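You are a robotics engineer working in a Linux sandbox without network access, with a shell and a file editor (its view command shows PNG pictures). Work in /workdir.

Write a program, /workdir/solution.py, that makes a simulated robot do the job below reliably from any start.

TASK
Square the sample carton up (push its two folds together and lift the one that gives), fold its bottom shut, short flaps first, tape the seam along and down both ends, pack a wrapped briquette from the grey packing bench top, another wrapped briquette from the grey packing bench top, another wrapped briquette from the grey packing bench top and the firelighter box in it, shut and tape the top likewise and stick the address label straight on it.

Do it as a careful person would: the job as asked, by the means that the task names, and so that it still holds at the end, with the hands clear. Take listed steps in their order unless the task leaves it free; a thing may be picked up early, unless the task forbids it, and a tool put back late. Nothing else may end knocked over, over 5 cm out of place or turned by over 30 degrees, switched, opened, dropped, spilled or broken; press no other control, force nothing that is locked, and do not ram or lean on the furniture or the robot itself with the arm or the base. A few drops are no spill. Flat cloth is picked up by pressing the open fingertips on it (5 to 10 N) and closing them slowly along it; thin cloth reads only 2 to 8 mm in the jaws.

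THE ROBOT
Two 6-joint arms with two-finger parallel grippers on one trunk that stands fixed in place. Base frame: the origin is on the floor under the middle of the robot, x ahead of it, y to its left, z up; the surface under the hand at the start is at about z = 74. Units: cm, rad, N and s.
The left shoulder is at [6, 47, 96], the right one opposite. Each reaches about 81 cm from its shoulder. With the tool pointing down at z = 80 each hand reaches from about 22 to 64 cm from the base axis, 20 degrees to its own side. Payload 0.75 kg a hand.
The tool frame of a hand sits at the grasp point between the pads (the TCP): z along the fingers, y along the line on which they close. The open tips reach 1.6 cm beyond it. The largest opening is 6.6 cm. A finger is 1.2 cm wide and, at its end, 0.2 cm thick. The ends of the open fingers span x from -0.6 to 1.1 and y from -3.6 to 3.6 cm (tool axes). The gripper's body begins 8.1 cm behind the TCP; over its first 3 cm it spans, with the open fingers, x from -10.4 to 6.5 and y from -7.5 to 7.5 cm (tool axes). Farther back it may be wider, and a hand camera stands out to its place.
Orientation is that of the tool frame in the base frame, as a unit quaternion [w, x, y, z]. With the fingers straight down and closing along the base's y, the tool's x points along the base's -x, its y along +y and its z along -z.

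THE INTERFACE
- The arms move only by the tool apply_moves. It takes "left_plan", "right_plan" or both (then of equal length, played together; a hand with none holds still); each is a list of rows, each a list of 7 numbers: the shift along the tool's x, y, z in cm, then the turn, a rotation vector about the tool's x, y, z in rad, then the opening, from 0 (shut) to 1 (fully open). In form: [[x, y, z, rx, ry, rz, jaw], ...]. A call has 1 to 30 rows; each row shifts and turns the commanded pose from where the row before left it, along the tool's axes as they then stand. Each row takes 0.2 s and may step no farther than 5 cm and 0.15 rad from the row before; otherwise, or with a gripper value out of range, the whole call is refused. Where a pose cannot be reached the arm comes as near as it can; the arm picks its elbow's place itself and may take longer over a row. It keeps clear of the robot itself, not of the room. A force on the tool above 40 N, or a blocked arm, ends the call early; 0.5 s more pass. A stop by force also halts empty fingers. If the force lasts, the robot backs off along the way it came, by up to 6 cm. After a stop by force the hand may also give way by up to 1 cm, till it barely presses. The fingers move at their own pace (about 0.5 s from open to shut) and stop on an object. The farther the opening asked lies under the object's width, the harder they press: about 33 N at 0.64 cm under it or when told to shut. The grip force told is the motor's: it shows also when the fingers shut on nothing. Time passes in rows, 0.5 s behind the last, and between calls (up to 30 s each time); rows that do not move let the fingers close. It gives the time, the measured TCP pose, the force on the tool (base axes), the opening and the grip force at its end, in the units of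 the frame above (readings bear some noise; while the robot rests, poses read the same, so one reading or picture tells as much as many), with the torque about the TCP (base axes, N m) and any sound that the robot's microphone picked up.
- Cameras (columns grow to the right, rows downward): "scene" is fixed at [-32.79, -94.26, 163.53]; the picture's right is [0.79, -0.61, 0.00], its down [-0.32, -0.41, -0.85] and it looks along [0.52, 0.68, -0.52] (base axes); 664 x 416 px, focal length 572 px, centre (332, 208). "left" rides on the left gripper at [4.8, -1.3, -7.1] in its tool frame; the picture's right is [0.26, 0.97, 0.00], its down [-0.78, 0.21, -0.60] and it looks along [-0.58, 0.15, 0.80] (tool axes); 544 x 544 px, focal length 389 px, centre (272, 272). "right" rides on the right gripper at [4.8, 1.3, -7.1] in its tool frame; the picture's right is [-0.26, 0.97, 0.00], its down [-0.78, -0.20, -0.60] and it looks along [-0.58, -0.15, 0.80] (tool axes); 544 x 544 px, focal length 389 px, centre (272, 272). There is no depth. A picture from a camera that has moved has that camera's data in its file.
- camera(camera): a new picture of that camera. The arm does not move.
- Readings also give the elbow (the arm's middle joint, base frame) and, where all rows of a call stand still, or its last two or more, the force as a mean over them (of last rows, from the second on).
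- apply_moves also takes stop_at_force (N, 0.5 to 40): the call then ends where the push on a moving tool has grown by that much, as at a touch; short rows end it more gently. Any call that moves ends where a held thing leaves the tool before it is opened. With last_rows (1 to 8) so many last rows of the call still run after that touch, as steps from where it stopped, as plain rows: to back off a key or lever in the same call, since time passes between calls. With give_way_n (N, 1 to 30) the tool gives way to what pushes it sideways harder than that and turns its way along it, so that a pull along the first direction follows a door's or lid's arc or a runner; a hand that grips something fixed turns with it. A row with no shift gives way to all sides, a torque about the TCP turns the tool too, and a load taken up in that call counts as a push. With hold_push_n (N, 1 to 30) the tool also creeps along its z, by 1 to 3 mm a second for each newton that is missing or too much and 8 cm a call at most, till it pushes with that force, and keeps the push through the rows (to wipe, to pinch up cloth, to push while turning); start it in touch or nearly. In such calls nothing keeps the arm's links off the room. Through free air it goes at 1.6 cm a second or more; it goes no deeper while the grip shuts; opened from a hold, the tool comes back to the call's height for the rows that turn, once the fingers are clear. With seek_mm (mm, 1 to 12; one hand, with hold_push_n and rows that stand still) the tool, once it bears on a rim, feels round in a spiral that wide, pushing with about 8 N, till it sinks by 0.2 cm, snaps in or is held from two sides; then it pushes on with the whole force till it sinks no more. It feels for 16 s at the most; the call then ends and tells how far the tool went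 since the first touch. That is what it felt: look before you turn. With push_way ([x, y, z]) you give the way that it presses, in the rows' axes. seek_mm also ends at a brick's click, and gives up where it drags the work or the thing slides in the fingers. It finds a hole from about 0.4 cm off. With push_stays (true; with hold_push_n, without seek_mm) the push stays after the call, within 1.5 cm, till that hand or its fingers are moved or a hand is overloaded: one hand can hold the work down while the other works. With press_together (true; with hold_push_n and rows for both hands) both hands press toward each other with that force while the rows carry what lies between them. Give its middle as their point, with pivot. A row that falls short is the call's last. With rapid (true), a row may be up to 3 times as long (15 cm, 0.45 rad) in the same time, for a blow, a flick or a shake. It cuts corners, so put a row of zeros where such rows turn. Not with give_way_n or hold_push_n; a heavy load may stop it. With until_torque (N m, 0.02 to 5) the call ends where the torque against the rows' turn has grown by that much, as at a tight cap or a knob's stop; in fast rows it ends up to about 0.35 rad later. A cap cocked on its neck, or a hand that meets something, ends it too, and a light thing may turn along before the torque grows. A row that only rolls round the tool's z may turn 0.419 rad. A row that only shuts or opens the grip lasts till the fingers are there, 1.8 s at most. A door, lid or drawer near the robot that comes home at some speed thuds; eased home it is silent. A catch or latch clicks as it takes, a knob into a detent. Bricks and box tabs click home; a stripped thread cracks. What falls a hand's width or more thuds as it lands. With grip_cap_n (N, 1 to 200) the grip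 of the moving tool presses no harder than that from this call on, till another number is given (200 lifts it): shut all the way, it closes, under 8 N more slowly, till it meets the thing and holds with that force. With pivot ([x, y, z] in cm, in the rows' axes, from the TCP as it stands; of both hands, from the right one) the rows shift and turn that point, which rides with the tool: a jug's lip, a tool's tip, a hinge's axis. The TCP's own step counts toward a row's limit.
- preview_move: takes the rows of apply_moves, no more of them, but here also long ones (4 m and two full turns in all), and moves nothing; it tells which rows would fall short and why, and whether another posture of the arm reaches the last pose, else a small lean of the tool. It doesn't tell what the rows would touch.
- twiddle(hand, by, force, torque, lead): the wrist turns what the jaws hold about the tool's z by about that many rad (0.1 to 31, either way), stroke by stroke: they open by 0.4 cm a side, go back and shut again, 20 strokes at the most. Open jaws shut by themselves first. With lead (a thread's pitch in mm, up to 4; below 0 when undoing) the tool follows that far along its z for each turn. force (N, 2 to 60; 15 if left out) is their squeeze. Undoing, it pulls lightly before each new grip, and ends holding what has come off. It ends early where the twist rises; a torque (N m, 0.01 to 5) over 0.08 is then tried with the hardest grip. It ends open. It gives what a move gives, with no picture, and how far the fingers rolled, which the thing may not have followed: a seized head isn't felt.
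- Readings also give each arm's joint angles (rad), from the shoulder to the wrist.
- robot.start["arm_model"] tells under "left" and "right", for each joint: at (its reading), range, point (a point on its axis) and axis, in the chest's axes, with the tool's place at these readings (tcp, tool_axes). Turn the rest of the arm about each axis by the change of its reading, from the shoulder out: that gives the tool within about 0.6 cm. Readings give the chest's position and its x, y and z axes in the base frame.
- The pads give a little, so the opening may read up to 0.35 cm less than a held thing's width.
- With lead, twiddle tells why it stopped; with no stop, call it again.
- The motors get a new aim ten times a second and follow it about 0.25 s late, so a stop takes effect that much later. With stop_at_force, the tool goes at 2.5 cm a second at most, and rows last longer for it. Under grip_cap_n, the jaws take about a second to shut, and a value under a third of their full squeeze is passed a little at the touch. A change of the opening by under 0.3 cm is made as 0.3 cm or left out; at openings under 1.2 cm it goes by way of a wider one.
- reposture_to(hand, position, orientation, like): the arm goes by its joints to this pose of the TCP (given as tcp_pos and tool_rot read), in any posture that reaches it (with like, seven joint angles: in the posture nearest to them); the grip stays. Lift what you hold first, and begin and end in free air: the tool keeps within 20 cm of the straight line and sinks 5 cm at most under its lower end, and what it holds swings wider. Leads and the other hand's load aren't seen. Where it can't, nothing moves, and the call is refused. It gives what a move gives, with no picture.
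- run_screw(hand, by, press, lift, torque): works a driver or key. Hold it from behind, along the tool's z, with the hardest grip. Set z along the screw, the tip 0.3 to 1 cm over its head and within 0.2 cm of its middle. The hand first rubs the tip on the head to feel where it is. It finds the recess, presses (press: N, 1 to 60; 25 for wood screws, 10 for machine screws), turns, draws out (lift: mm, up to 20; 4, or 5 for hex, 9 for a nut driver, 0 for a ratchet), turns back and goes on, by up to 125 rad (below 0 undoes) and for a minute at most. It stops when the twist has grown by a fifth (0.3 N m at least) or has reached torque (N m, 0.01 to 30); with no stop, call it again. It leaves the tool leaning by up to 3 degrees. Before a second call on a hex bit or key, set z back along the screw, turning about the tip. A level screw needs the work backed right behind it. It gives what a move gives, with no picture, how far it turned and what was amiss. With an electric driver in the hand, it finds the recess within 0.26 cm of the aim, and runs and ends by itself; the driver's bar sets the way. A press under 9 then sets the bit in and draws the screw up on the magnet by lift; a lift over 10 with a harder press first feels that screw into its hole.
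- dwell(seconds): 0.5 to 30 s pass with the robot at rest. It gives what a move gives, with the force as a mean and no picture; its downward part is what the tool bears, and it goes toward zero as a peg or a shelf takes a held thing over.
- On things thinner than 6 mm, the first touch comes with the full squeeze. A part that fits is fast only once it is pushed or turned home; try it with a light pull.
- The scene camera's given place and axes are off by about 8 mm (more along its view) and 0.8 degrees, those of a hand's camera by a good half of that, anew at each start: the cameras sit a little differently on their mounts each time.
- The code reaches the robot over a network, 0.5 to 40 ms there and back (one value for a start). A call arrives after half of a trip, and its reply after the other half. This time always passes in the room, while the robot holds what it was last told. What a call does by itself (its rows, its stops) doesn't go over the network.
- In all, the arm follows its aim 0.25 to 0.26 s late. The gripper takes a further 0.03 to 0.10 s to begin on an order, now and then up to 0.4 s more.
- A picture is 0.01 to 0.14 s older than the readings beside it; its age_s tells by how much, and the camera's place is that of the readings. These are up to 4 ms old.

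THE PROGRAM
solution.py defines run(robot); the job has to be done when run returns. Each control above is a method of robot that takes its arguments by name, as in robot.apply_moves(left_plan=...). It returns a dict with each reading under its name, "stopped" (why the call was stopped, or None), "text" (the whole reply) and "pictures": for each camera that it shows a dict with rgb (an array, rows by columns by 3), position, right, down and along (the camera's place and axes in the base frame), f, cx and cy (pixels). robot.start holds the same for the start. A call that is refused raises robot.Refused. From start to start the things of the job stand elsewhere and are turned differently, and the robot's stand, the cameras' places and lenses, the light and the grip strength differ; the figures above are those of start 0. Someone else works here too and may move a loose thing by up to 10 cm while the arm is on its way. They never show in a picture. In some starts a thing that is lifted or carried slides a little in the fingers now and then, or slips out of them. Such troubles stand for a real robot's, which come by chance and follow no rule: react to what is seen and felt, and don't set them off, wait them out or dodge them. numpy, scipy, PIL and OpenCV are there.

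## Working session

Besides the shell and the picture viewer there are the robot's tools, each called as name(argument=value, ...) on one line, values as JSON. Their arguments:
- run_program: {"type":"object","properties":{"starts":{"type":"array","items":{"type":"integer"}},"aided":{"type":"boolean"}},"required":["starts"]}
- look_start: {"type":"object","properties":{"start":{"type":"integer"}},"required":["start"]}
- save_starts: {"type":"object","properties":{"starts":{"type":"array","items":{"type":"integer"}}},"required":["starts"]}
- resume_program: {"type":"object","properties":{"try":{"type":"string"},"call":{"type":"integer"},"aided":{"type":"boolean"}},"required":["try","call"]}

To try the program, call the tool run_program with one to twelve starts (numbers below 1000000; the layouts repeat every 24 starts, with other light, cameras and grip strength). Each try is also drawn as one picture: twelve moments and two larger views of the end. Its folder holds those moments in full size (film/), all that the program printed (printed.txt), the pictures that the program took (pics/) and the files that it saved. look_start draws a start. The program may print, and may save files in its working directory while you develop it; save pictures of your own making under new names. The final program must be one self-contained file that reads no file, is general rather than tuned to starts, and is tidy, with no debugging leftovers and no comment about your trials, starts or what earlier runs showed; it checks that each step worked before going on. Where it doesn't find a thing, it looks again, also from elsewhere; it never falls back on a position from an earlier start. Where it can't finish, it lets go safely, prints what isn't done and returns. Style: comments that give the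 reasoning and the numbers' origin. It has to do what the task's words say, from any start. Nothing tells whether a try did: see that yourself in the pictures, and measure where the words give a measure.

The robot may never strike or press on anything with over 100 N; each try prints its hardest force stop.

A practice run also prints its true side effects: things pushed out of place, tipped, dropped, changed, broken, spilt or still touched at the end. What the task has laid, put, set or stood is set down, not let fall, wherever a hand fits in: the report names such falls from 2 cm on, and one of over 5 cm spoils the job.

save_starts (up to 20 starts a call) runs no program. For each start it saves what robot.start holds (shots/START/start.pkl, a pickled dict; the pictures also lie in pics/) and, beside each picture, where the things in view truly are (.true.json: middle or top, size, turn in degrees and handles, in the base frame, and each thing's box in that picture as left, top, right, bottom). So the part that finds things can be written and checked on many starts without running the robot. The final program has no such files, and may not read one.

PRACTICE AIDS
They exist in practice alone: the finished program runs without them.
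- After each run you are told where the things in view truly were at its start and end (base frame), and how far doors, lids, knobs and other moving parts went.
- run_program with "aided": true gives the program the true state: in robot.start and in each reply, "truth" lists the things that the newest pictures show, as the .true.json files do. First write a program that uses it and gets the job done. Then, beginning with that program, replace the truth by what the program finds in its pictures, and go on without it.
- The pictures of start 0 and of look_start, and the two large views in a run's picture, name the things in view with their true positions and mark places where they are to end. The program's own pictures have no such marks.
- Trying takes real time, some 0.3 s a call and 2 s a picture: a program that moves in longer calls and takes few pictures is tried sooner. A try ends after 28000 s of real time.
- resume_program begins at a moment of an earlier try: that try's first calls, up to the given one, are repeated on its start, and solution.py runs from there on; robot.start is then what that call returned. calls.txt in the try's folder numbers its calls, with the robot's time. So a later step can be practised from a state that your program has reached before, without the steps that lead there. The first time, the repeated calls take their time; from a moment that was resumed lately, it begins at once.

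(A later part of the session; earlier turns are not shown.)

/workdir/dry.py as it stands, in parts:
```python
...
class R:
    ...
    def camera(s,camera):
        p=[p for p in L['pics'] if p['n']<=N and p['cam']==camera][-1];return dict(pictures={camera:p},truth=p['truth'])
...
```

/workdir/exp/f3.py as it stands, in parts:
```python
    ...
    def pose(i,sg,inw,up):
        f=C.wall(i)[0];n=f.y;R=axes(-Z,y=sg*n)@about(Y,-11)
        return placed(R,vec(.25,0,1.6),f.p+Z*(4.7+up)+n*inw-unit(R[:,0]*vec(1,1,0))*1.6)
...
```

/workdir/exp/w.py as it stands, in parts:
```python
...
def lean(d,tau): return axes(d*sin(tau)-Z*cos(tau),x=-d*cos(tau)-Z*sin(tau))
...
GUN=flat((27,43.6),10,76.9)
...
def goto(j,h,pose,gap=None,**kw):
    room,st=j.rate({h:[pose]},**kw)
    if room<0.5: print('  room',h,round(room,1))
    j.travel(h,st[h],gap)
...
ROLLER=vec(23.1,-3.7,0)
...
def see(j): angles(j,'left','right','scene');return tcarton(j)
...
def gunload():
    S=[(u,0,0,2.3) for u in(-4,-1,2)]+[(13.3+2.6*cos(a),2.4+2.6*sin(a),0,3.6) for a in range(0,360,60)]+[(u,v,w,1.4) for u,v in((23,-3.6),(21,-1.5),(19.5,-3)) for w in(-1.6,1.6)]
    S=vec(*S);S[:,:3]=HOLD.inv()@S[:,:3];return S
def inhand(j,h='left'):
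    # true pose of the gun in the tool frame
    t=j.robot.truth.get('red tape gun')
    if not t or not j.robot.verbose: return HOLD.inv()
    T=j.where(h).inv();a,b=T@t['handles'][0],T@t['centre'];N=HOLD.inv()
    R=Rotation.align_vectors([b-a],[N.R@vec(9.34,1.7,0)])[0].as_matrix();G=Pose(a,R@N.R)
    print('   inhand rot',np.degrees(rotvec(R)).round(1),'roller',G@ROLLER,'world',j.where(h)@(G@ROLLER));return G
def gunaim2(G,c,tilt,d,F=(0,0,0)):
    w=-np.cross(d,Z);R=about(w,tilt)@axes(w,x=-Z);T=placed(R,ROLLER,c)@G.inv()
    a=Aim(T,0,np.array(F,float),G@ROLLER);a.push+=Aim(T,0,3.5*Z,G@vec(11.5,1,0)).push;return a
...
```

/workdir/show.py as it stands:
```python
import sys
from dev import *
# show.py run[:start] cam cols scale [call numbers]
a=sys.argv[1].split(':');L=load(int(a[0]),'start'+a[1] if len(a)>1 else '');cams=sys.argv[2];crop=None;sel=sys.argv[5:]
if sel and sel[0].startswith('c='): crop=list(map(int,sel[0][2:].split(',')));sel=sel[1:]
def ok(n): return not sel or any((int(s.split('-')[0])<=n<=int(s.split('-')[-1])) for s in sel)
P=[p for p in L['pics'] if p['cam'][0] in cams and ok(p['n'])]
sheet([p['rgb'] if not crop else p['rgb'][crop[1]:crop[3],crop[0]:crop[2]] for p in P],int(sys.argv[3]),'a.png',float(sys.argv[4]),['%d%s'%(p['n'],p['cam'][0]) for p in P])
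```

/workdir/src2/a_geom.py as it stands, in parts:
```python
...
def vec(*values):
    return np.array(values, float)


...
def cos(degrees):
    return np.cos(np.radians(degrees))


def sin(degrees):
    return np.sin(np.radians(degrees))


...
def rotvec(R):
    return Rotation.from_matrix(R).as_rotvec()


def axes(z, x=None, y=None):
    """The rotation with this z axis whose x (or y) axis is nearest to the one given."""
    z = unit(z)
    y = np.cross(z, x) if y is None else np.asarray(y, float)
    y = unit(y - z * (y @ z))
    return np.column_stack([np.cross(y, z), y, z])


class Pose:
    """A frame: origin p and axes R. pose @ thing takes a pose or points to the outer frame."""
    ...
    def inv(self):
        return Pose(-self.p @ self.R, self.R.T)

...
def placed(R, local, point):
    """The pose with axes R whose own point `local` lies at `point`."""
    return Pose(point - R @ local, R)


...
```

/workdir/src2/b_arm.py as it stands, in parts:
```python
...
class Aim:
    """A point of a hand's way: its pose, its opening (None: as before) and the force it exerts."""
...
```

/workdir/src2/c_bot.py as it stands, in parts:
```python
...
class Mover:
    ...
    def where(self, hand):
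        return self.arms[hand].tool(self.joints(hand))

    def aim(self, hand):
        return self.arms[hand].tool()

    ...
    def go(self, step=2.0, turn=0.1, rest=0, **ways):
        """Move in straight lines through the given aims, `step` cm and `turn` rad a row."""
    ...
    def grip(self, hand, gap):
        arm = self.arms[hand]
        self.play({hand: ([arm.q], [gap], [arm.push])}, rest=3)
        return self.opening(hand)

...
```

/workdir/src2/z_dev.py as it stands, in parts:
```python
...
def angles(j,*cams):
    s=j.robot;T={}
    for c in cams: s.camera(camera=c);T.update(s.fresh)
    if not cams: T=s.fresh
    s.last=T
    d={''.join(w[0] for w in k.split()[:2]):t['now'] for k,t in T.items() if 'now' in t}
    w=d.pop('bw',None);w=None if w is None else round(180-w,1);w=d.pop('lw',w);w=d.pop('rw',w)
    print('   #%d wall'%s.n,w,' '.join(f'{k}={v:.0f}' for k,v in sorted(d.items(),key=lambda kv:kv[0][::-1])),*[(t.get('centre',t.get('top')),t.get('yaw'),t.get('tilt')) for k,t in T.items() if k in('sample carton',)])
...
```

```bash
cd /workdir; head -52 runs/040_start18/printed.txt | cut -c1-150
```

```text
   #78 wall 87.4 bb=-1 fb=-1 lb=88 rb=93 bt=1 lt=0 rt=-0 ([29.3, 22.8, 86.6], -117.0, 90)
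   carton [36.   18.96 86.63] x 63.0 z [ 0. -0. -1.] 87.4 [-1. 88. -1. 93.] [ 1.  0.  1. -0.]
(0, 180)
(40, 55, 90)
right n=16 joint2 row0 2.7; carton row2 s26 0.7;
left n=16 joint4 row15 10.8; carton row9 s21 1.8;
apart [9, 18, 17] -1.8
#79 l [24.6 20.7 97.7] d [-0.1  0.1  0.1] r0.1 F [ 0. -0.  1.] g 0.0  
#80 r [44.1  9.4 91.1] d [-0.2 -0.1  0.4] r0.3 F [-5. -4.  0.] g 0.0  
#81 l [26.2 19.8 98.5] d [-0.2  0.1  0.1] r0.2 F [-3.  4. -1.] g 0.0  
#81 r [41.9 10.5 91.1] d [ 0.2 -0.3 -0.7] r0.8 F [ 7.  6. -1.] g 0.0  
#82 l [27.8 19.  98.8] d [-0.1  0.2 -0.1] r0.5 F [-6.  5.  0.] g 0.0  
#82 r [41.9 10.5 91.1] d [ 0.2 -0.3 -0.6] r0.7 F [ 7.  2. -2.] g 0.0  
   #83 wall 87.4 bb=-1 fb=13 lb=88 rb=93 bt=-0 ft=0 rt=-0
#84 l [29.3 18.3 98.5] d [-0.1  0.1  0.1] r0.6 F [-8.  5.  0.] g 0.0  
#84 r [41.9 10.5 91.1] d [ 0.2 -0.4 -0.7] r0.8 F [ 8.  1. -3.] g 0.0  
   #85 wall 87.4 bb=-1 fb=24 lb=88 rb=90 bt=-2 ft=0 rt=-0
#86 l [30.8 17.5 97.8] d [-0.3  0.2  0.2] r0.6 F [-8.  6.  1.] g 0.0  
#86 r [41.9 10.5 91.1] d [ 0.3 -0.4 -0.7] r0.8 F [10.  0. -2.] g 0.0  
   #87 wall 87.4 bb=-1 fb=36 lb=88 rb=90 bt=-0 rt=-0 ([29.3, 22.9, 87.4], -118.0, 93)
#88 l [32.  16.9 96.7] d [-0.3  0.2  0. ] r0.5 F [-7.  5.  4.] g 0.0  
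#88 r [41.9 10.5 91.1] d [ 0.2 -0.4 -0.6] r0.7 F [ 7.  2. -2.] g 0.0  
   #89 wall 87.4 bb=-1 fb=55 lb=89 rb=90 bt=4 ft=1 rt=-0
#90 l [32.9 16.5 95.3] d [-0.3  0.2 -0.1] r0.5 F [-8.  6.  3.] g 0.0  
#90 r [41.9 10.5 91.1] d [ 0.1 -0.3 -0.4] r0.8 F [ 2. -3. -1.] g 0.0  
#91 l [33.3 16.2 93.5] d [-0.1  0.1  0.5] r0.7 F [-3.  2. 13.] g 0.0  
#91 r [41.9 10.5 91.1] d [ 0.9 -0.9 -0.6] r1.9 F [ 6.  1. -5.] g 0.0  
   #92 wall 87.4 bb=-1 fb=84 lb=90 rb=90 bt=4 ft=0 rt=-0 ([29.7, 22.6, 86.6], -117.0, 90)
#93 l [33.3 16.2 93.5] d [-0.1  0.1  0.5] r0.6 F [-2.  1. 10.] g 0.0  
#93 r [41.9 10.5 91.1] d [ 0.9 -0.9 -0.6] r1.9 F [ 4.  1. -5.] g 0.0  
#94 l [32.8 16.5 95.5] d [-0.   0.3 -0.4] r0.8 F [-2.  0. -0.] g 0.0  
#94 r [41.9 10.5 91.1] d [ 0.1 -0.4 -0.7] r0.9 F [ 3. -1. -2.] g 0.0  
#95 l [31.7 17.1 97.1] d [-0.1  0.1 -0.1] r0.5 F [ 3. -3.  1.] g 0.0  
#95 r [41.9 10.5 91.1] d [ 0.1 -0.4 -0.6] r1.0 F [ 4.  3. -1.] g 0.0  
#96 l [30.5 17.7 98. ] d [-0.   0.1 -0.1] r0.7 F [ 4. -4.  0.] g 0.0  
#96 r [44.1  9.4 91.1] d [ 0.1 -0.2  0.5] r0.4 F [-6. -6.  1.] g 0.0  
   #99 wall 87.4 bb=-1 fb=43 lb=89 rb=90 bt=1 ft=2 lt=0 rt=-0 ([29.4, 23.0, 86.6], -118.0, 90)
   carton [36.02 19.18 86.64] x 62.4 z [-0.  0. -1.] 87.4 [43. 89. -1. 90.] [ 2.  0.  1. -0.]
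(-50, 180)
(0, 55, 0)
left n=15 joint2 row0 6.7;
right n=15 joint1 row8 10.1; carton row8 s26 0.8;
apart [8, 18, 12] 6.5
#100 l [24.2 21.5 91.3] d [-0.2  0.1  0. ] r0.4 F [ 0. -3. -1.] g 0.0  
#101 r [43.7  9.  97.5] d [-0.1 -0.2  0.3] r0.2 F [1. 0. 2.] g 0.0  
#102 r [43.4  9.4 97.4] d [-0.  -0.2  0.3] r0.2 F [1. 1. 1.] g 0.0  
#103 l [26.4 20.3 91.3] d [-0.2  0.2 -0.2] r0.3 F [-2.  2. -1.] g 0.0  
#103 r [41.9 10.2 98.2] d [ 0.2 -0.3 -0.2] r0.6 F [ 1. -1. -3.] g 0.0  
#104 l [26.4 20.3 91.3] d [-0.2  0.2 -0.2] r0.6 F [-5.  3. -0.] g 0.0  
#104 r [40.3 11.  98.4] d [-0.  -0.1 -0.2] r0.5 F [ 4. -3.  0.] g 0.0  
   #105 wall 88.1 bb=14 fb=43 lb=88 rb=90 bt=1 rt=-0 ([29.5, 23.0, 86.6], -119.0, 89)
#106 l [26.4 20.3 91.3] d [-0.2  0.2 -0.2] r0.7 F [-5.  5. -1.] g 0.0  
```

```bash
cd /workdir; cat >> exp/w.py <<'E'
HOLD=Pose((6.3,0,.8),axes((sin(15),0,-cos(15)),x=-X))
def holdaim(j,s,up,g,F=0,tau=48):
    C=j.carton;d=C.pose.x*np.sign(C.pose.x[1]);return Aim(placed(lean(d,tau),vec(.8,0,1.6),C.pose.p+Z*(5.25+up)+d*s),g,-Z*F)
def gaim(j,s,up,tilt,F=(0,0,0),side=0):
    C=j.carton;d=C.pose.x*np.sign(C.pose.x[1]);return gunaim2(j.G,C.pose.p+d*s+Z*(5.25+1.15+up)+side*np.cross(Z,d),tilt,d,F)
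def rel(j):
    C=j.carton;d=C.pose.x*np.sign(C.pose.x[1]);v=j.robot.verbose;t=j.robot.fresh.get('red tape gun');G=j.G
    if t and v:
        T=j.where('left').inv();a,b=T@t['handles'][0],T@t['centre'];N=HOLD.inv()
        R=Rotation.align_vectors([b-a],[N.R@vec(9.34,1.7,0)])[0].as_matrix();G=Pose(a,R@N.R);print('   inhand',np.degrees(rotvec(R)).round(1),end='')
    g=j.where('left')@G;p=g@ROLLER-C.pose.p;print('   roller s %.1f side %.1f up %.1f tilt %.0f'%(p@d,p@np.cross(Z,d),p[2]-6.4,np.degrees(np.arctan2(-g.x@d,-g.x[2]))));return G
E
cat > exp/t5.py <<'E'
def main(j):
    C=see(j);d=C.pose.x;g=GUN@HOLD
    goto(j,'left',g+Z*8,5.5)
    goto(j,'right',holdaim(j,-8,8,6.6).pose,6.6)
    j.go(right=[holdaim(j,-8,*a) for a in((4.4,6.6),(3.2,6,6),(1.8,5.2,10),(0,4.6,17))],step=.6)
    j.go(left=g,step=1.5,rest=2);j.grip('left',0);j.world.pop('gun')
    j.go(left=j.aim('left')+Z*8);j.arms['left'].load=gunload();angles(j,'left');j.G=inhand(j)
    goto(j,'left',gaim(j,4,5,25).pose);j.go(left=gaim(j,-1,2,25));angles(j,'right');j.G=rel(j)
    for a in ((-1,0,25),(1,0,25),(1,0,25,-2*Z),(3,0,25,-2*Z),(3,0,25,-4*Z),(5,0,25,-4*Z),(5,0,25,-6*Z),(7,0,25,-6*Z),(9,0,25,-6*Z)):
        j.go(left=gaim(j,*a),step=.7);j.robot.camera(camera='right');rel(j)
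E
time ./go exp/t5.py 40 121 | tail -3
```

```text
  File "solution.py", line 398, in go
    raise Trouble(f"the {hand} arm cannot reach along its way")
sol.Trouble: the left arm cannot reach along its way
real	0m1.899s
user	0m1.668s
sys	0m0.187s
```

resume_program(try="runs/040_start18", call=121, aided=true)

```text
start 18: the program crashed; ended at 188 s after 18 calls; force stops 0; side effects: order carton back bottom is still touched; order carton front bottom is still touched; order gun is still touched; picture: runs/041_start18/film.png
truly, at the start (base frame, cm): wrapped briquette middle [27.0, -18.9, 75.9], turned 2.0 degrees; sample carton inside top [30.0, 21.5, 81.8], turned -90.0 degrees; wrapped briquette middle [27.0, -26.3, 75.9], turned 4.0 degrees; wrapped briquette middle [27.0, -11.5, 75.9], turned 0.0 degrees; firelighter box middle [46.0, -27.4, 75.5], turned 174.0 degrees; address label middle [44.5, -14.5, 81.5], turned -90.0 degrees; sample carton left wall middle [34.5, 25.0, 74.8], turned to 2.0 degrees (shut 90.0, open 0.0); sample carton left top flap middle [43.0, 25.0, 74.8], turned to 0.0 degrees (shut 90.0, open 0.0); sample carton front top flap middle [43.4, 21.5, 74.2], turned to 0.0 degrees (shut 90.0, open 0.0); sample carton back wall middle [34.5, 6.5, 75.1], turned to 178.0 degrees (shut 90.0, open 0.0); sample carton back top flap middle [43.4, 6.5, 75.1], turned to 0.0 degrees (shut 90.0, open 0.0); sample carton left bottom flap middle [26.0, 25.0, 74.8], turned to 0.0 degrees (shut 90.0, open 0.0); sample carton front bottom flap middle [25.6, 21.5, 74.2], turned to 0.0 degrees (shut 90.0, open 0.0); sample carton right wall middle [34.5, 3.0, 74.4], turned to 2.0 degrees (shut 90.0, open 0.0); sample carton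 back bottom flap middle [25.6, 6.5, 75.1], turned to 0.0 degrees (shut 90.0, open 0.0); label feeder middle [47.1, -14.5, 77.7], turned -90.0 degrees
truly, at the end (base frame, cm): wrapped briquette middle [27.0, -18.9, 75.9], turned 2.0 degrees; sample carton inside top [36.3, 18.8, 91.1], turned -120.0 degrees; wrapped briquette middle [27.0, -26.3, 75.9], turned 4.0 degrees; wrapped briquette middle [27.0, -11.5, 75.9], turned 0.0 degrees; firelighter box middle [46.0, -27.4, 75.5], turned 174.0 degrees; address label middle [44.5, -14.5, 81.5], turned -90.0 degrees; sample carton right bottom flap middle [32.6, 12.4, 91.3], turned to 90.1 degrees (shut 90.0, open 0.0); red tape gun middle [36.3, 18.7, 108.0], turned -119.0 degrees; sample carton right wall middle [30.6, 9.1, 86.6], turned to 89.3 degrees (shut 90.0, open 0.0); sample carton front bottom flap middle [33.0, 20.8, 91.7], turned to 90.3 degrees (shut 90.0, open 0.0); sample carton back bottom flap middle [39.6, 16.7, 91.7], turned to 90.3 degrees (shut 90.0, open 0.0); sample carton right top flap middle [30.6, 9.1, 78.1], turned to -0.0 degrees (shut 90.0, open 0.0); label feeder middle [47.1, -14.5, 77.7], turned -90.0 degrees; carton leaflet middle [69.4, 14.0, 87.3], turned -90.0 degrees
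truly, parts that move: sample carton left wall turns from 90 (shut) to 0 (open) degrees: 2 at the start, 2 to 90.3 on the way, 89.6 at the end; sample carton left top flap turns from 90 (shut) to 0 (open) degrees: 0 at the start, 0 to 0 on the way, 0 at the end; sample carton front top flap turns from 90 (shut) to 0 (open) degrees: 0 at the start, 0 to 3.5 on the way, 0.9 at the end; sample carton back wall turns from 90 (shut) to 0 (open) degrees: 178 at the start, 89.7 to 178 on the way, 90.7 at the end; sample carton back top flap turns from 90 (shut) to 0 (open) degrees: 0 at the start, -2 to 4.2 on the way, 1.1 at the end; sample carton left bottom flap turns from 90 (shut) to 0 (open) degrees: 0 at the start, 0 to 90.1 on the way, 90.1 at the end; sample carton front bottom flap turns from 90 (shut) to 0 (open) degrees: 0 at the start, -1.4 to 90.3 on the way, 90.3 at the end; sample carton right wall turns from 90 (shut) to 0 (open) degrees: 2 at the start, 2 to 90.3 on the way, 89.3 at the end
   #124 wall 89.6 bb=46 fb=42 lb=88 rb=90 bt=1 ft=1 rt=-0 ([29.7, 22.8, 86.6], -121.0, 90)
   carton [36.23 18.83 86.64] x 59.2 z [-0. -0. -1.] 89.6 [42. 88. 46. 90.] [ 1.  0.  1. -0.]
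#125 l [ 34.3  20.5 127. ] d [-0.1  0.  -0.3] r0.6 F [-1.  2. -2.] g 5.52  
#126 l [33.2 44.7 85.7] d [0.  0.1 0. ] r0.2 F [2. 0. 1.] g 5.52  
#127 r [ 31.8  11.4 101.6] d [ 0.  -0.1  0.2] r0.2 F [0. 1. 2.] g 6.56  
#128 r [31.8 11.4 93.6] d [-0.2 -0.3 -0.1] r0.6 F [-0.  1. 19.] g 4.6  
#129 l [33.2 44.7 77.7] d [-0.1  0.2 -0. ] r0.2 F [ 1. -0.  2.] g 5.52  
#130 l [33.2 44.7 77.7] d [-0.1  0.2 -0.1] r0.1 F [ 2. -0.  5.] g 2.16  
#131 l [33.2 44.7 85.7] d [-0.4  0.2 -0.2] r1.0 F [-0.  1. -7.] g 2.16  
   #132 wall 89.3 bb=90 fb=90 lb=90 rb=90 bt=1 rt=-0 ([29.7, 22.7, 86.6], -120.0, 90)
   inhand rot [ 0.  -0.7  0.5] roller [-16.1   -3.77   4.89] world [49.99 44.28 84.74]
  room left -0.3
#133 l [ 40.1  26.4 114.9] d [ 0.   0.1 -0.6] r1.6 F [ 2. -2. -3.] g 2.16  
#134 l [ 39.6  25.9 114.8] d [ 0.1  0.1 -0.7] r1.7 F [ 4. -3. -2.] g 2.16  
#135 reposture left [-0.01  0.01  0.    0.02  0.03 -0.   -0.06]
#136 l [ 37.   21.6 111.8] d [0.1 0.  0.1] r0.3 F [ 1.  1. -2.] g 2.16  
   #137 wall 89.3 bb=90 fb=90 lb=90 rb=90 rt=-0
   inhand [-0.  -0.6  0.4]   roller s -1.0 side -0.2 up 2.1 tilt 25
#138 l [ 36.9  21.7 109.8] d [ 0.  -0.1  0.2] r0.3 F [0. 0. 1.] g 2.16  
   inhand [0.2 0.  0.6]   roller s -0.9 side -0.3 up 0.3 tilt 25
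Traceback (most recent call last):
  File "solution.py", line 649, in run
    main(j)
    ~~~~^^^
  File "solution.py", line 851, in main
    j.go(left=gaim(j,*a),step=.7);j.robot.camera(camera='right');rel(j)
    ~~~~^^^^^^^^^^^^^^^^^^^^^^^^^
  File "solution.py", line 398, in go
    raise Trouble(f"the {hand} arm cannot reach along its way")
<run_path>.Trouble: the left arm cannot reach along its way
```

```bash
cd /workdir; ./py show.py 41 r 5 .7 126-200
```

```text
(no output)
```

View /workdir/tmp/a.png

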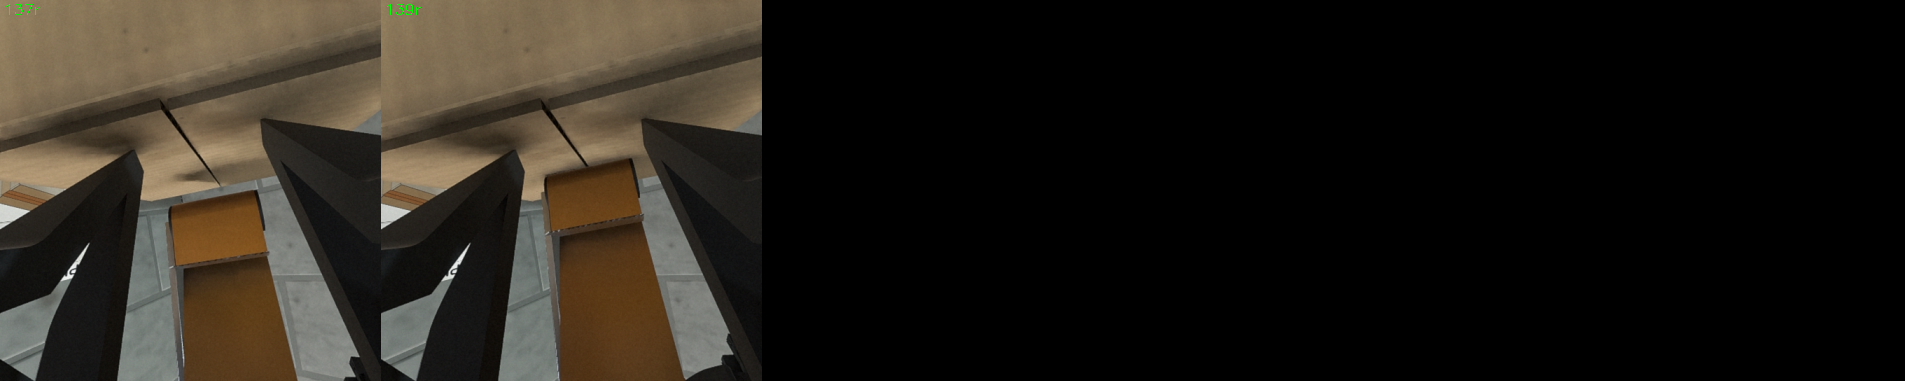

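```bash
cd /workdir; cat >> exp/w.py <<'E'
HOLD=Pose((6.,0,1.),axes((sin(3),0,-cos(3)),x=X))
E
cat > exp/t5.py <<'E'
def main(j):
    C=j.carton;d=C.pose.x;g=GUN@HOLD
    goto(j,'left',g+Z*8,5.5)
    j.go(left=g,step=1.5,rest=2);j.grip('left',0);j.world.pop('gun')
    j.go(left=j.aim('left')+Z*8);j.arms['left'].load=gunload();angles(j,'left');j.G=inhand(j)
    goto(j,'left',gaim(j,4,5,25).pose);j.go(left=gaim(j,-1,2,25));angles(j,'right');j.G=rel(j)
    for a in ((-1,0,25),(1,0,25),(1,0,25,-2*Z),(3,0,25,-2*Z),(3,0,25,-4*Z),(5,0,25,-4*Z),(5,0,25,-6*Z),(7,0,25,-6*Z),(9,0,25,-6*Z)):
        j.go(left=gaim(j,*a),step=.7);j.robot.camera(camera='right');rel(j);print(j.arms['left'].q)
E
time ./go exp/t5.py 41 128 | tail -12
```

```text
[ 0.61 -0.42  2.5   0.12 -0.48  0.29]
   roller s 3.0 side 0.0 up -0.0 tilt 25
[ 0.61 -0.42  2.5   0.12 -0.48  0.29]
   roller s 5.0 side 0.0 up -0.0 tilt 25
[ 0.51 -0.42  2.51 -0.11 -0.48  0.49]
   roller s 5.0 side 0.0 up -0.0 tilt 25
[ 0.51 -0.42  2.51 -0.11 -0.48  0.49]
   roller s 7.0 side 0.0 up -0.0 tilt 25
[ 0.41 -0.42  2.5  -0.33 -0.5   0.68]
   roller s 9.0 side 0.0 up -0.0 tilt 25
[ 0.31 -0.4   2.49 -0.52 -0.54  0.85]
dry ok 155
real	0m0.707s
user	0m0.687s
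sys	0m0.070s
```

resume_program(try="runs/041_start18", call=128, aided=true)

```text
start 18: the program ran to its end; ended at 204 s after 27 calls; force stops 0; side effects: order carton back bottom is still touched; order carton front bottom is still touched; order gun is still touched; picture: runs/042_start18/film.png
truly, at the start (base frame, cm): wrapped briquette middle [27.0, -18.9, 75.9], turned 2.0 degrees; sample carton inside top [30.0, 21.5, 81.8], turned -90.0 degrees; wrapped briquette middle [27.0, -26.3, 75.9], turned 4.0 degrees; wrapped briquette middle [27.0, -11.5, 75.9], turned 0.0 degrees; firelighter box middle [46.0, -27.4, 75.5], turned 174.0 degrees; address label middle [44.5, -14.5, 81.5], turned -90.0 degrees; sample carton left wall middle [34.5, 25.0, 74.8], turned to 2.0 degrees (shut 90.0, open 0.0); sample carton left top flap middle [43.0, 25.0, 74.8], turned to 0.0 degrees (shut 90.0, open 0.0); sample carton front top flap middle [43.4, 21.5, 74.2], turned to 0.0 degrees (shut 90.0, open 0.0); sample carton back wall middle [34.5, 6.5, 75.1], turned to 178.0 degrees (shut 90.0, open 0.0); sample carton back top flap middle [43.4, 6.5, 75.1], turned to 0.0 degrees (shut 90.0, open 0.0); sample carton left bottom flap middle [26.0, 25.0, 74.8], turned to 0.0 degrees (shut 90.0, open 0.0); sample carton front bottom flap middle [25.6, 21.5, 74.2], turned to 0.0 degrees (shut 90.0, open 0.0); sample carton right wall middle [34.5, 3.0, 74.4], turned to 2.0 degrees (shut 90.0, open 0.0); sample carton back bottom flap middle [25.6, 6.5, 75.1], turned to 0.0 degrees (shut 90.0, open 0.0); label feeder middle [47.1, -14.5, 77.7], turned -90.0 degrees
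truly, at the end (base frame, cm): wrapped briquette middle [27.0, -18.9, 75.9], turned 2.0 degrees; sample carton inside top [36.3, 18.8, 91.1], turned -120.0 degrees; wrapped briquette middle [27.0, -26.3, 75.9], turned 4.0 degrees; wrapped briquette middle [27.0, -11.5, 75.9], turned 0.0 degrees; firelighter box middle [46.0, -27.4, 75.5], turned 174.0 degrees; address label middle [44.5, -14.5, 81.5], turned -90.0 degrees; sample carton right bottom flap middle [32.6, 12.4, 91.3], turned to 90.4 degrees (shut 90.0, open 0.0); red tape gun middle [41.0, 27.1, 107.9], turned -121.0 degrees; sample carton right wall middle [30.6, 9.1, 86.6], turned to 89.3 degrees (shut 90.0, open 0.0); sample carton front bottom flap middle [33.0, 20.8, 91.7], turned to 90.3 degrees (shut 90.0, open 0.0); sample carton back bottom flap middle [39.6, 16.7, 91.7], turned to 90.3 degrees (shut 90.0, open 0.0); sample carton right top flap middle [30.6, 9.1, 78.1], turned to -0.0 degrees (shut 90.0, open 0.0); sample carton front top flap middle [29.8, 22.7, 77.8], turned to 1.0 degrees (shut 90.0, open 0.0); sample carton left top flap middle [42.0, 28.4, 78.1], turned to 0.0 degrees (shut 90.0, open 0.0); label feeder middle [47.1, -14.5, 77.7], turned -90.0 degrees; carton leaflet middle [69.4, 14.0, 87.3], turned -90.0 degrees
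truly, parts that move: sample carton left wall turns from 90 (shut) to 0 (open) degrees: 2 at the start, 2 to 2 on the way, 2 at the end; sample carton left top flap turns from 90 (shut) to 0 (open) degrees: 0 at the start, 0 to 0 on the way, 0 at the end; sample carton front top flap turns from 90 (shut) to 0 (open) degrees: 0 at the start, 0 to 1 on the way, 1 at the end; sample carton back wall turns from 90 (shut) to 0 (open) degrees: 178 at the start, 90.4 to 178 on the way, 90.7 at the end; sample carton back top flap turns from 90 (shut) to 0 (open) degrees: 0 at the start, 0 to 1.1 on the way, 1.1 at the end; sample carton left bottom flap turns from 90 (shut) to 0 (open) degrees: 0 at the start, 0 to 90.3 on the way, 90.3 at the end; sample carton front bottom flap turns from 90 (shut) to 0 (open) degrees: 0 at the start, 0 to 90.3 on the way, 90.3 at the end; sample carton right wall turns from 90 (shut) to 0 (open) degrees: 2 at the start, 2 to 89.6 on the way, 89.3 at the end
  0. ] r0.4 F [-3. -1.  0.] g 5.52  
#130 l [32.9 44.6 77.9] d [-0.   0.1  0.2] r0.1 F [ 0. -0.  2.] g 5.52  
#131 l [32.9 44.6 77.9] d [-0.1  0.2  0.1] r0.2 F [1. 1. 7.] g 2.16  
#132 l [32.9 44.6 85.9] d [-0.3  0.2 -0.3] r0.7 F [-0.  0. -8.] g 2.16  
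   #133 wall 89.3 bb=90 fb=90 lb=90 rb=90 bt=1 ft=1 rt=-0 ([29.7, 22.7, 86.6], -120.0, 90)
   inhand rot [-0.2 -1.2  0.3] roller [16.91  3.68  2.43] world [49.98 44.19 83.87]
  room left -0.6
#134 l [ 41.2  32.3 129.8] d [ 0.2 -0.  -0.8] r1.6 F [ 1.  0. -7.] g 2.16  
#135 l [ 39.3  26.3 115. ] d [-0.   0.1 -0.7] r1.6 F [-0.  0. -2.] g 2.16  
#136 l [ 36.7  22.  112. ] d [-0.1  0.1 -0.2] r0.7 F [-0.  1. -2.] g 2.16  
   #137 wall 89.3 bb=90 fb=90 lb=90 rb=90 ft=1 lt=0 rt=-0
   inhand [-1.  -5.5  0.1]   roller s -0.7 side -1.1 up 1.8 tilt 24
#138 l [ 36.6  22.  110.1] d [-0.1  0.1  0.2] r0.5 F [ 0. -1.  0.] g 2.16  
   inhand [-1.  -5.4 -0.2]   roller s -1.1 side 0.1 up 0.3 tilt 25
[ 0.76 -0.44  2.46  0.43 -0.36  0.01]
#140 l [ 37.6  23.7 110.1] d [-0.1  0.1  0.2] r0.2 F [ 3. -3. -4.] g 2.16  {'heard': 'rip'}
   inhand [-1.  -5.4 -0.1]   roller s 0.8 side 0.2 up 0.2 tilt 25
[ 0.66 -0.45  2.47  0.14 -0.33  0.28]
#142 l [ 37.6  23.7 110.1] d [-0.1  0.1  0.3] r0.2 F [ 3. -3. -0.] g 2.16  
   inhand [-1.  -5.8 -0.4]   roller s 0.8 side 0.1 up 0.2 tilt 25
[ 0.66 -0.45  2.47  0.14 -0.33  0.28]
#144 l [ 38.6  25.4 110.1] d [-0.2  0.   0.2] r0.5 F [ 3. -3. -1.] g 2.16  
   inhand [-1.1 -6.  -0.3]   roller s 2.6 side 0.0 up 0.3 tilt 26
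[ 0.55 -0.46  2.47 -0.19 -0.33  0.58]
#146 l [ 38.6  25.4 110.1] d [-0.1  0.1  0.2] r0.5 F [ 2. -2.  0.] g 2.16  {'heard': 'rip'}
   inhand [-1.  -5.7  0.1]   roller s 2.7 side 0.1 up 0.2 tilt 25
[ 0.55 -0.46  2.47 -0.19 -0.33  0.58]
#148 l [ 39.7  27.1 110.1] d [-0.3 -0.   0.2] r0.6 F [-1. -0.  2.] g 2.16  {'heard': 'rip'}
   inhand [-1.  -5.7 -0.1]   roller s 4.5 side 0.2 up 0.2 tilt 26
[ 0.45 -0.46  2.47 -0.49 -0.36  0.85]
#150 l [ 39.7  27.1 110.1] d [-0.2  0.2  0.2] r0.5 F [ 1. -1.  4.] g 2.16  
   inhand [-1.  -5.5 -0.9]   roller s 4.5 side 0.3 up 0.2 tilt 26
[ 0.45 -0.46  2.47 -0.49 -0.36  0.85]
#152 l [ 40.7  28.9 110.1] d [-0.2 -0.2  0. ] r1.9 F [-3. -0.  4.] g 2.16  {'heard': 'rip'}
   inhand [-1.  -5.6 -0.6]   roller s 6.0 side 0.2 up 0.2 tilt 27
[ 0.35 -0.45  2.46 -0.72 -0.42  1.05]
#154 l [ 41.7  30.6 110.1] d [-0.2 -0.1  0. ] r1.7 F [-2. -1.  4.] g 2.16  {'heard': 'rip'}
   inhand [-1.1 -5.9 -0.1]   roller s 8.2 side 0.1 up 0.2 tilt 27
[ 0.25 -0.43  2.45 -0.89 -0.49  1.18]
```

```bash
cd /workdir; ./py show.py 42 r 5 1.3 c=170,130,430,390 126-200
```

```text
(no output)
```

View /workdir/tmp/a.png

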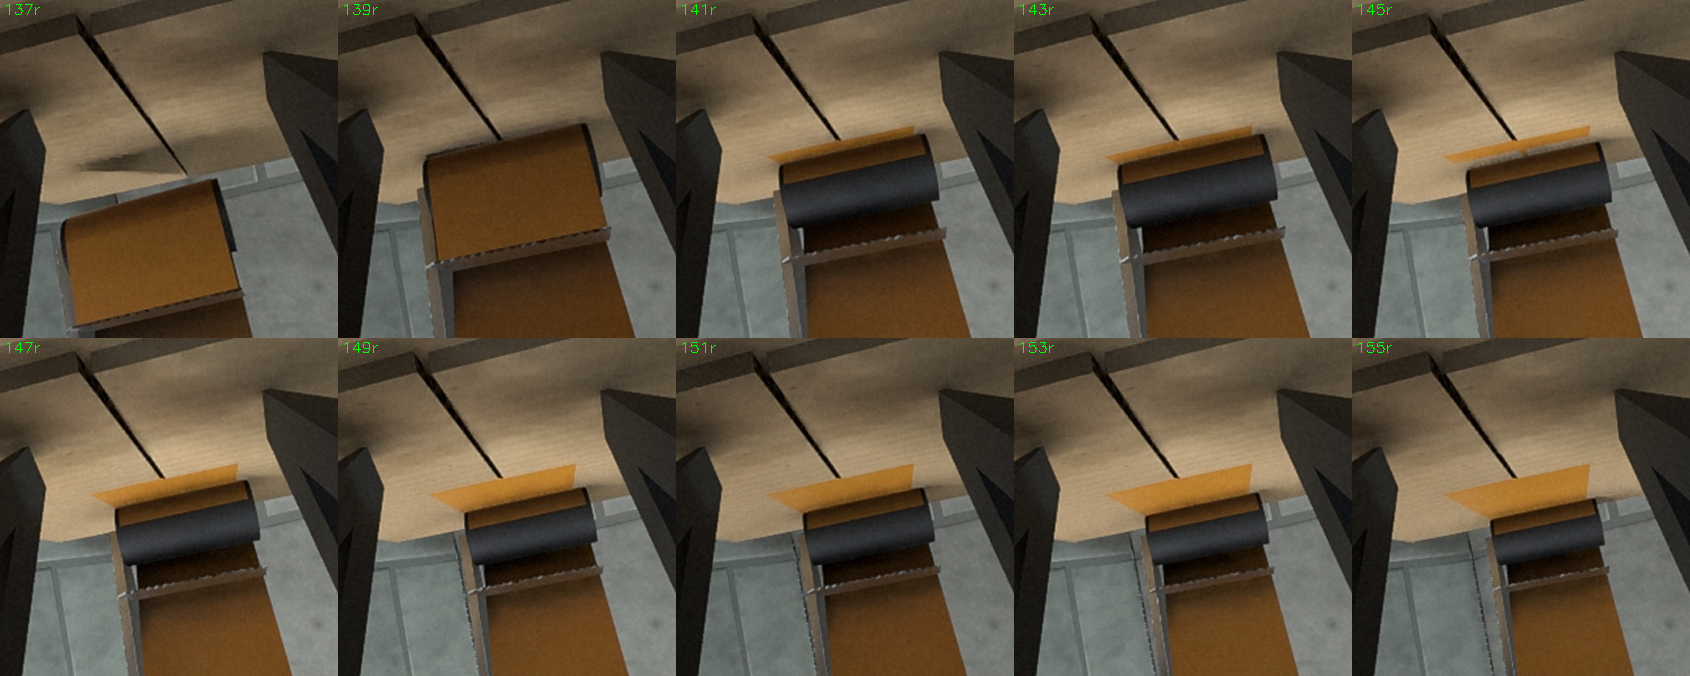

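```bash
cd /workdir; cat > exp/t6.py <<'E'
def main(j):
    C=j.carton;d=C.pose.x
    for a in ((11.3,0,30,-4*Z),(12.4,-.2,45,-3*Z),(13,-1.2,55,-2*Z-d*1),(12.5,-2.2,60,-3*d),(12.45,-4.2,60,-4*d),(12.45,-6.4,60,-4*d),(12.45,-6.4,45,-3*d),(12.45,-6.4,35,-2*d),(14,-6.4,45),(16,-6.4,45),(19,-6.4,45),(23,-6.4,45),(23,0,45),(20,6,45)):
        j.go(left=gaim(j,*a),step=.7);j.robot.camera(camera='scene');rel(j)
    j.robot.camera(camera='right')
    j.go(right=[holdaim(j,-8,0,4.6),holdaim(j,-8,7,4.6)],step=1);angles(j,'right','scene')
E
time ./go exp/t6.py 42 155 | tail -2
```

```text
      ~~~~~~~~~~~~~~~~~~~~~~~~~~~~~~~~~~~~~~~~~~~~~~~~~~~~~~~~^^^^
IndexError: list index out of range
real	0m0.948s
user	0m0.766s
sys	0m0.160s
```

resume_program(try="runs/042_start18", call=155, aided=true)

```text
start 18: the program ran to its end; ended at 232 s after 32 calls; force stops 0; side effects: order gun is still touched; picture: runs/043_start18/film.png
truly, at the start (base frame, cm): wrapped briquette middle [27.0, -18.9, 75.9], turned 2.0 degrees; sample carton inside top [30.0, 21.5, 81.8], turned -90.0 degrees; wrapped briquette middle [27.0, -26.3, 75.9], turned 4.0 degrees; wrapped briquette middle [27.0, -11.5, 75.9], turned 0.0 degrees; firelighter box middle [46.0, -27.4, 75.5], turned 174.0 degrees; address label middle [44.5, -14.5, 81.5], turned -90.0 degrees; sample carton left wall middle [34.5, 25.0, 74.8], turned to 2.0 degrees (shut 90.0, open 0.0); sample carton left top flap middle [43.0, 25.0, 74.8], turned to 0.0 degrees (shut 90.0, open 0.0); sample carton front top flap middle [43.4, 21.5, 74.2], turned to 0.0 degrees (shut 90.0, open 0.0); sample carton back wall middle [34.5, 6.5, 75.1], turned to 178.0 degrees (shut 90.0, open 0.0); sample carton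 back top flap middle [43.4, 6.5, 75.1], turned to 0.0 degrees (shut 90.0, open 0.0); sample carton left bottom flap middle [26.0, 25.0, 74.8], turned to 0.0 degrees (shut 90.0, open 0.0); sample carton front bottom flap middle [25.6, 21.5, 74.2], turned to 0.0 degrees (shut 90.0, open 0.0); sample carton right wall middle [34.5, 3.0, 74.4], turned to 2.0 degrees (shut 90.0, open 0.0); sample carton back bottom flap middle [25.6, 6.5, 75.1], turned to 0.0 degrees (shut 90.0, open 0.0); label feeder middle [47.1, -14.5, 77.7], turned -90.0 degrees
truly, at the end (base frame, cm): sample carton middle [29.7, 22.7, 86.6], turned -120.0 degrees; wrapped briquette middle [27.0, -18.9, 75.9], turned 2.0 degrees; sample carton inside top [36.3, 18.8, 91.1], turned -120.0 degrees; wrapped briquette middle [27.0, -26.3, 75.9], turned 4.0 degrees; wrapped briquette middle [27.0, -11.5, 75.9], turned 0.0 degrees; firelighter box middle [46.0, -27.4, 75.5], turned 174.0 degrees; address label middle [44.5, -14.5, 81.5], turned -90.0 degrees; red tape gun middle [49.1, 41.3, 112.2], turned -126.0 degrees; sample carton right bottom flap middle [32.6, 12.4, 91.1], turned to 93.4 degrees (shut 90.0, open 0.0); sample carton front bottom flap middle [33.0, 20.8, 91.7], turned to 90.5 degrees (shut 90.0, open 0.0); sample carton back bottom flap middle [39.6, 16.7, 91.7], turned to 90.5 degrees (shut 90.0, open 0.0); sample carton right wall middle [30.6, 9.1, 86.6], turned to 89.3 degrees (shut 90.0, open 0.0); sample carton back wall middle [42.9, 14.8, 86.6], turned to 90.7 degrees (shut 90.0, open 0.0); sample carton left bottom flap middle [40.0, 25.1, 91.1], turned to 93.2 degrees (shut 90.0, open 0.0); sample carton right top flap middle [30.6, 9.1, 78.2], turned to -0.0 degrees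 (shut 90.0, open 0.0); sample carton left wall middle [42.0, 28.4, 86.6], turned to 89.3 degrees (shut 90.0, open 0.0)
truly, parts that move: sample carton left wall turns from 90 (shut) to 0 (open) degrees: 2 at the start, 2 to 89.3 on the way, 89.3 at the end; sample carton left top flap turns from 90 (shut) to 0 (open) degrees: 0 at the start, 0 to 0 on the way, 0 at the end; sample carton front top flap turns from 90 (shut) to 0 (open) degrees: 0 at the start, 0 to 0 on the way, 0 at the end; sample carton back wall turns from 90 (shut) to 0 (open) degrees: 178 at the start, 90.7 to 178 on the way, 90.7 at the end; sample carton back top flap turns from 90 (shut) to 0 (open) degrees: 0 at the start, 0 to 1.1 on the way, 1.1 at the end; sample carton left bottom flap turns from 90 (shut) to 0 (open) degrees: 0 at the start, 0 to 93.4 on the way, 93.2 at the end; sample carton front bottom flap turns from 90 (shut) to 0 (open) degrees: 0 at the start, 0 to 90.5 on the way, 90.5 at the end; sample carton right wall turns from 90 (shut) to 0 (open) degrees: 2 at the start, 2 to 89.3 on the way, 89.3 at the end
#156 l [ 43.6  33.8 109.7] d [-0.2 -0.1  0. ] r1.0 F [-4. -1.  1.] g 2.16  {'heard': 'rip'}
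   inhand [-0.3 -1.7 -0.2]   roller s 10.6 side 1.3 up 0.2 tilt 31
#158 l [ 46.3  38.3 107.5] d [-0.2  0.2 -0.4] r2.4 F [-3. -0. -3.] g 2.16  
   inhand [-0.3 -1.9 -0.5]   roller s 12.8 side 1.6 up -0.9 tilt 43
#160 l [ 47.9  40.9 104.6] d [-0.2 -0.  -0.1] r1.9 F [-2. -0. -3.] g 2.16  
   inhand [-0.3 -1.6 -0.3]   roller s 13.1 side 1.5 up -1.6 tilt 54
#162 l [ 48.1  41.4 102.5] d [-0.1  0.2  0.2] r2.1 F [ 3.  4. -1.] g 2.16  {'heard': 'rip'}
   inhand [-0.4 -2.2  0.5]   roller s 13.0 side 1.2 up -2.5 tilt 57
#164 l [ 48.1  41.3 100.5] d [0.  0.4 0.1] r0.6 F [ 3.  4. -1.] g 2.2  
   inhand [-0.4 -1.8  1.6]   roller s 13.0 side 1.2 up -4.5 tilt 58
#166 l [48.1 41.3 98.3] d [-0.1  0.3  0.1] r0.5 F [ 4.  5. -2.] g 2.2  {'heard': 'rip'}
   inhand [-0.4 -1.7  2.4]   roller s 13.1 side 1.3 up -6.8 tilt 57
#168 l [ 46.3  38.3 101.3] d [-0.   0.2 -0. ] r0.3 F [ 5.  3. -6.] g 2.2  {'heard': 'snap'}
   inhand [-0.5 -2.   2.8]   roller s 13.2 side 1.2 up -6.9 tilt 42
#170 l [ 45.   36.  102.7] d [-0.   0.5  0.2] r0.7 F [ 6.  2. -4.] g 2.2  
   inhand [-0.6 -2.5  2.6]   roller s 13.5 side 1.0 up -6.5 tilt 33
#172 l [ 47.1  39.7 101.3] d [-0.2  0.2  0.1] r0.9 F [-3. -0. -3.] g 2.2  
   inhand [-0.5 -1.9  2.9]   roller s 14.9 side 1.4 up -6.9 tilt 41
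#174 l [ 48.2  41.4 101.3] d [-0.3  0.1  0.1] r0.9 F [-3. -1. -4.] g 2.2  
   inhand [-0.6 -2.3  2.6]   roller s 16.7 side 1.3 up -6.9 tilt 42
#176 l [ 49.7  44.  101.3] d [-0.3  0.1  0.1] r0.8 F [-3. -2. -3.] g 2.2  
   inhand [-0.6 -2.6  2.3]   roller s 19.6 side 1.2 up -6.7 tilt 42
#178 l [ 51.7  47.4 101.3] d [-0.3  0.   0.1] r0.8 F [-4. -2. -3.] g 2.2  
   inhand [-0.6 -2.3  2.7]   roller s 23.6 side 1.2 up -6.9 tilt 42
#180 l [ 51.7  47.4 107.7] d [-0.2  0.  -0.3] r0.5 F [ 0.  0. -7.] g 2.2  
   inhand [-0.5 -1.8  2.8]   roller s 23.6 side 1.4 up -0.8 tilt 42
#182 l [ 50.2  44.8 113.7] d [-0.1  0.2 -0.2] r0.7 F [ 1. -0. -6.] g 2.2  
   inhand [-0.5 -2.   2.3]   roller s 20.7 side 1.2 up 5.2 tilt 42
#185 r [ 31.8  11.4 100.6] d [-0.2 -0.  -0.4] r0.7 F [ 0.  1. -2.] g 4.6  
   #187 wall 89.3 bb=90 fb=90 lb=93 rb=93 rt=-0 ([29.7, 22.7, 86.6], -120.0, 90)
```

```bash
cd /workdir; head -8 runs/043_start18/printed.txt; ./py show.py 43 rs 6 1.2 c=170,20,430,330
```

```text
#156 l [ 43.6  33.8 109.7] d [-0.2 -0.1  0. ] r1.0 F [-4. -1.  1.] g 2.16  {'heard': 'rip'}
   inhand [-0.3 -1.7 -0.2]   roller s 10.6 side 1.3 up 0.2 tilt 31
#158 l [ 46.3  38.3 107.5] d [-0.2  0.2 -0.4] r2.4 F [-3. -0. -3.] g 2.16  
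   inhand [-0.3 -1.9 -0.5]   roller s 12.8 side 1.6 up -0.9 tilt 43
#160 l [ 47.9  40.9 104.6] d [-0.2 -0.  -0.1] r1.9 F [-2. -0. -3.] g 2.16  
   inhand [-0.3 -1.6 -0.3]   roller s 13.1 side 1.5 up -1.6 tilt 54
#162 l [ 48.1  41.4 102.5] d [-0.1  0.2  0.2] r2.1 F [ 3.  4. -1.] g 2.16  {'heard': 'rip'}
   inhand [-0.4 -2.2  0.5]   roller s 13.0 side 1.2 up -2.5 tilt 57
```

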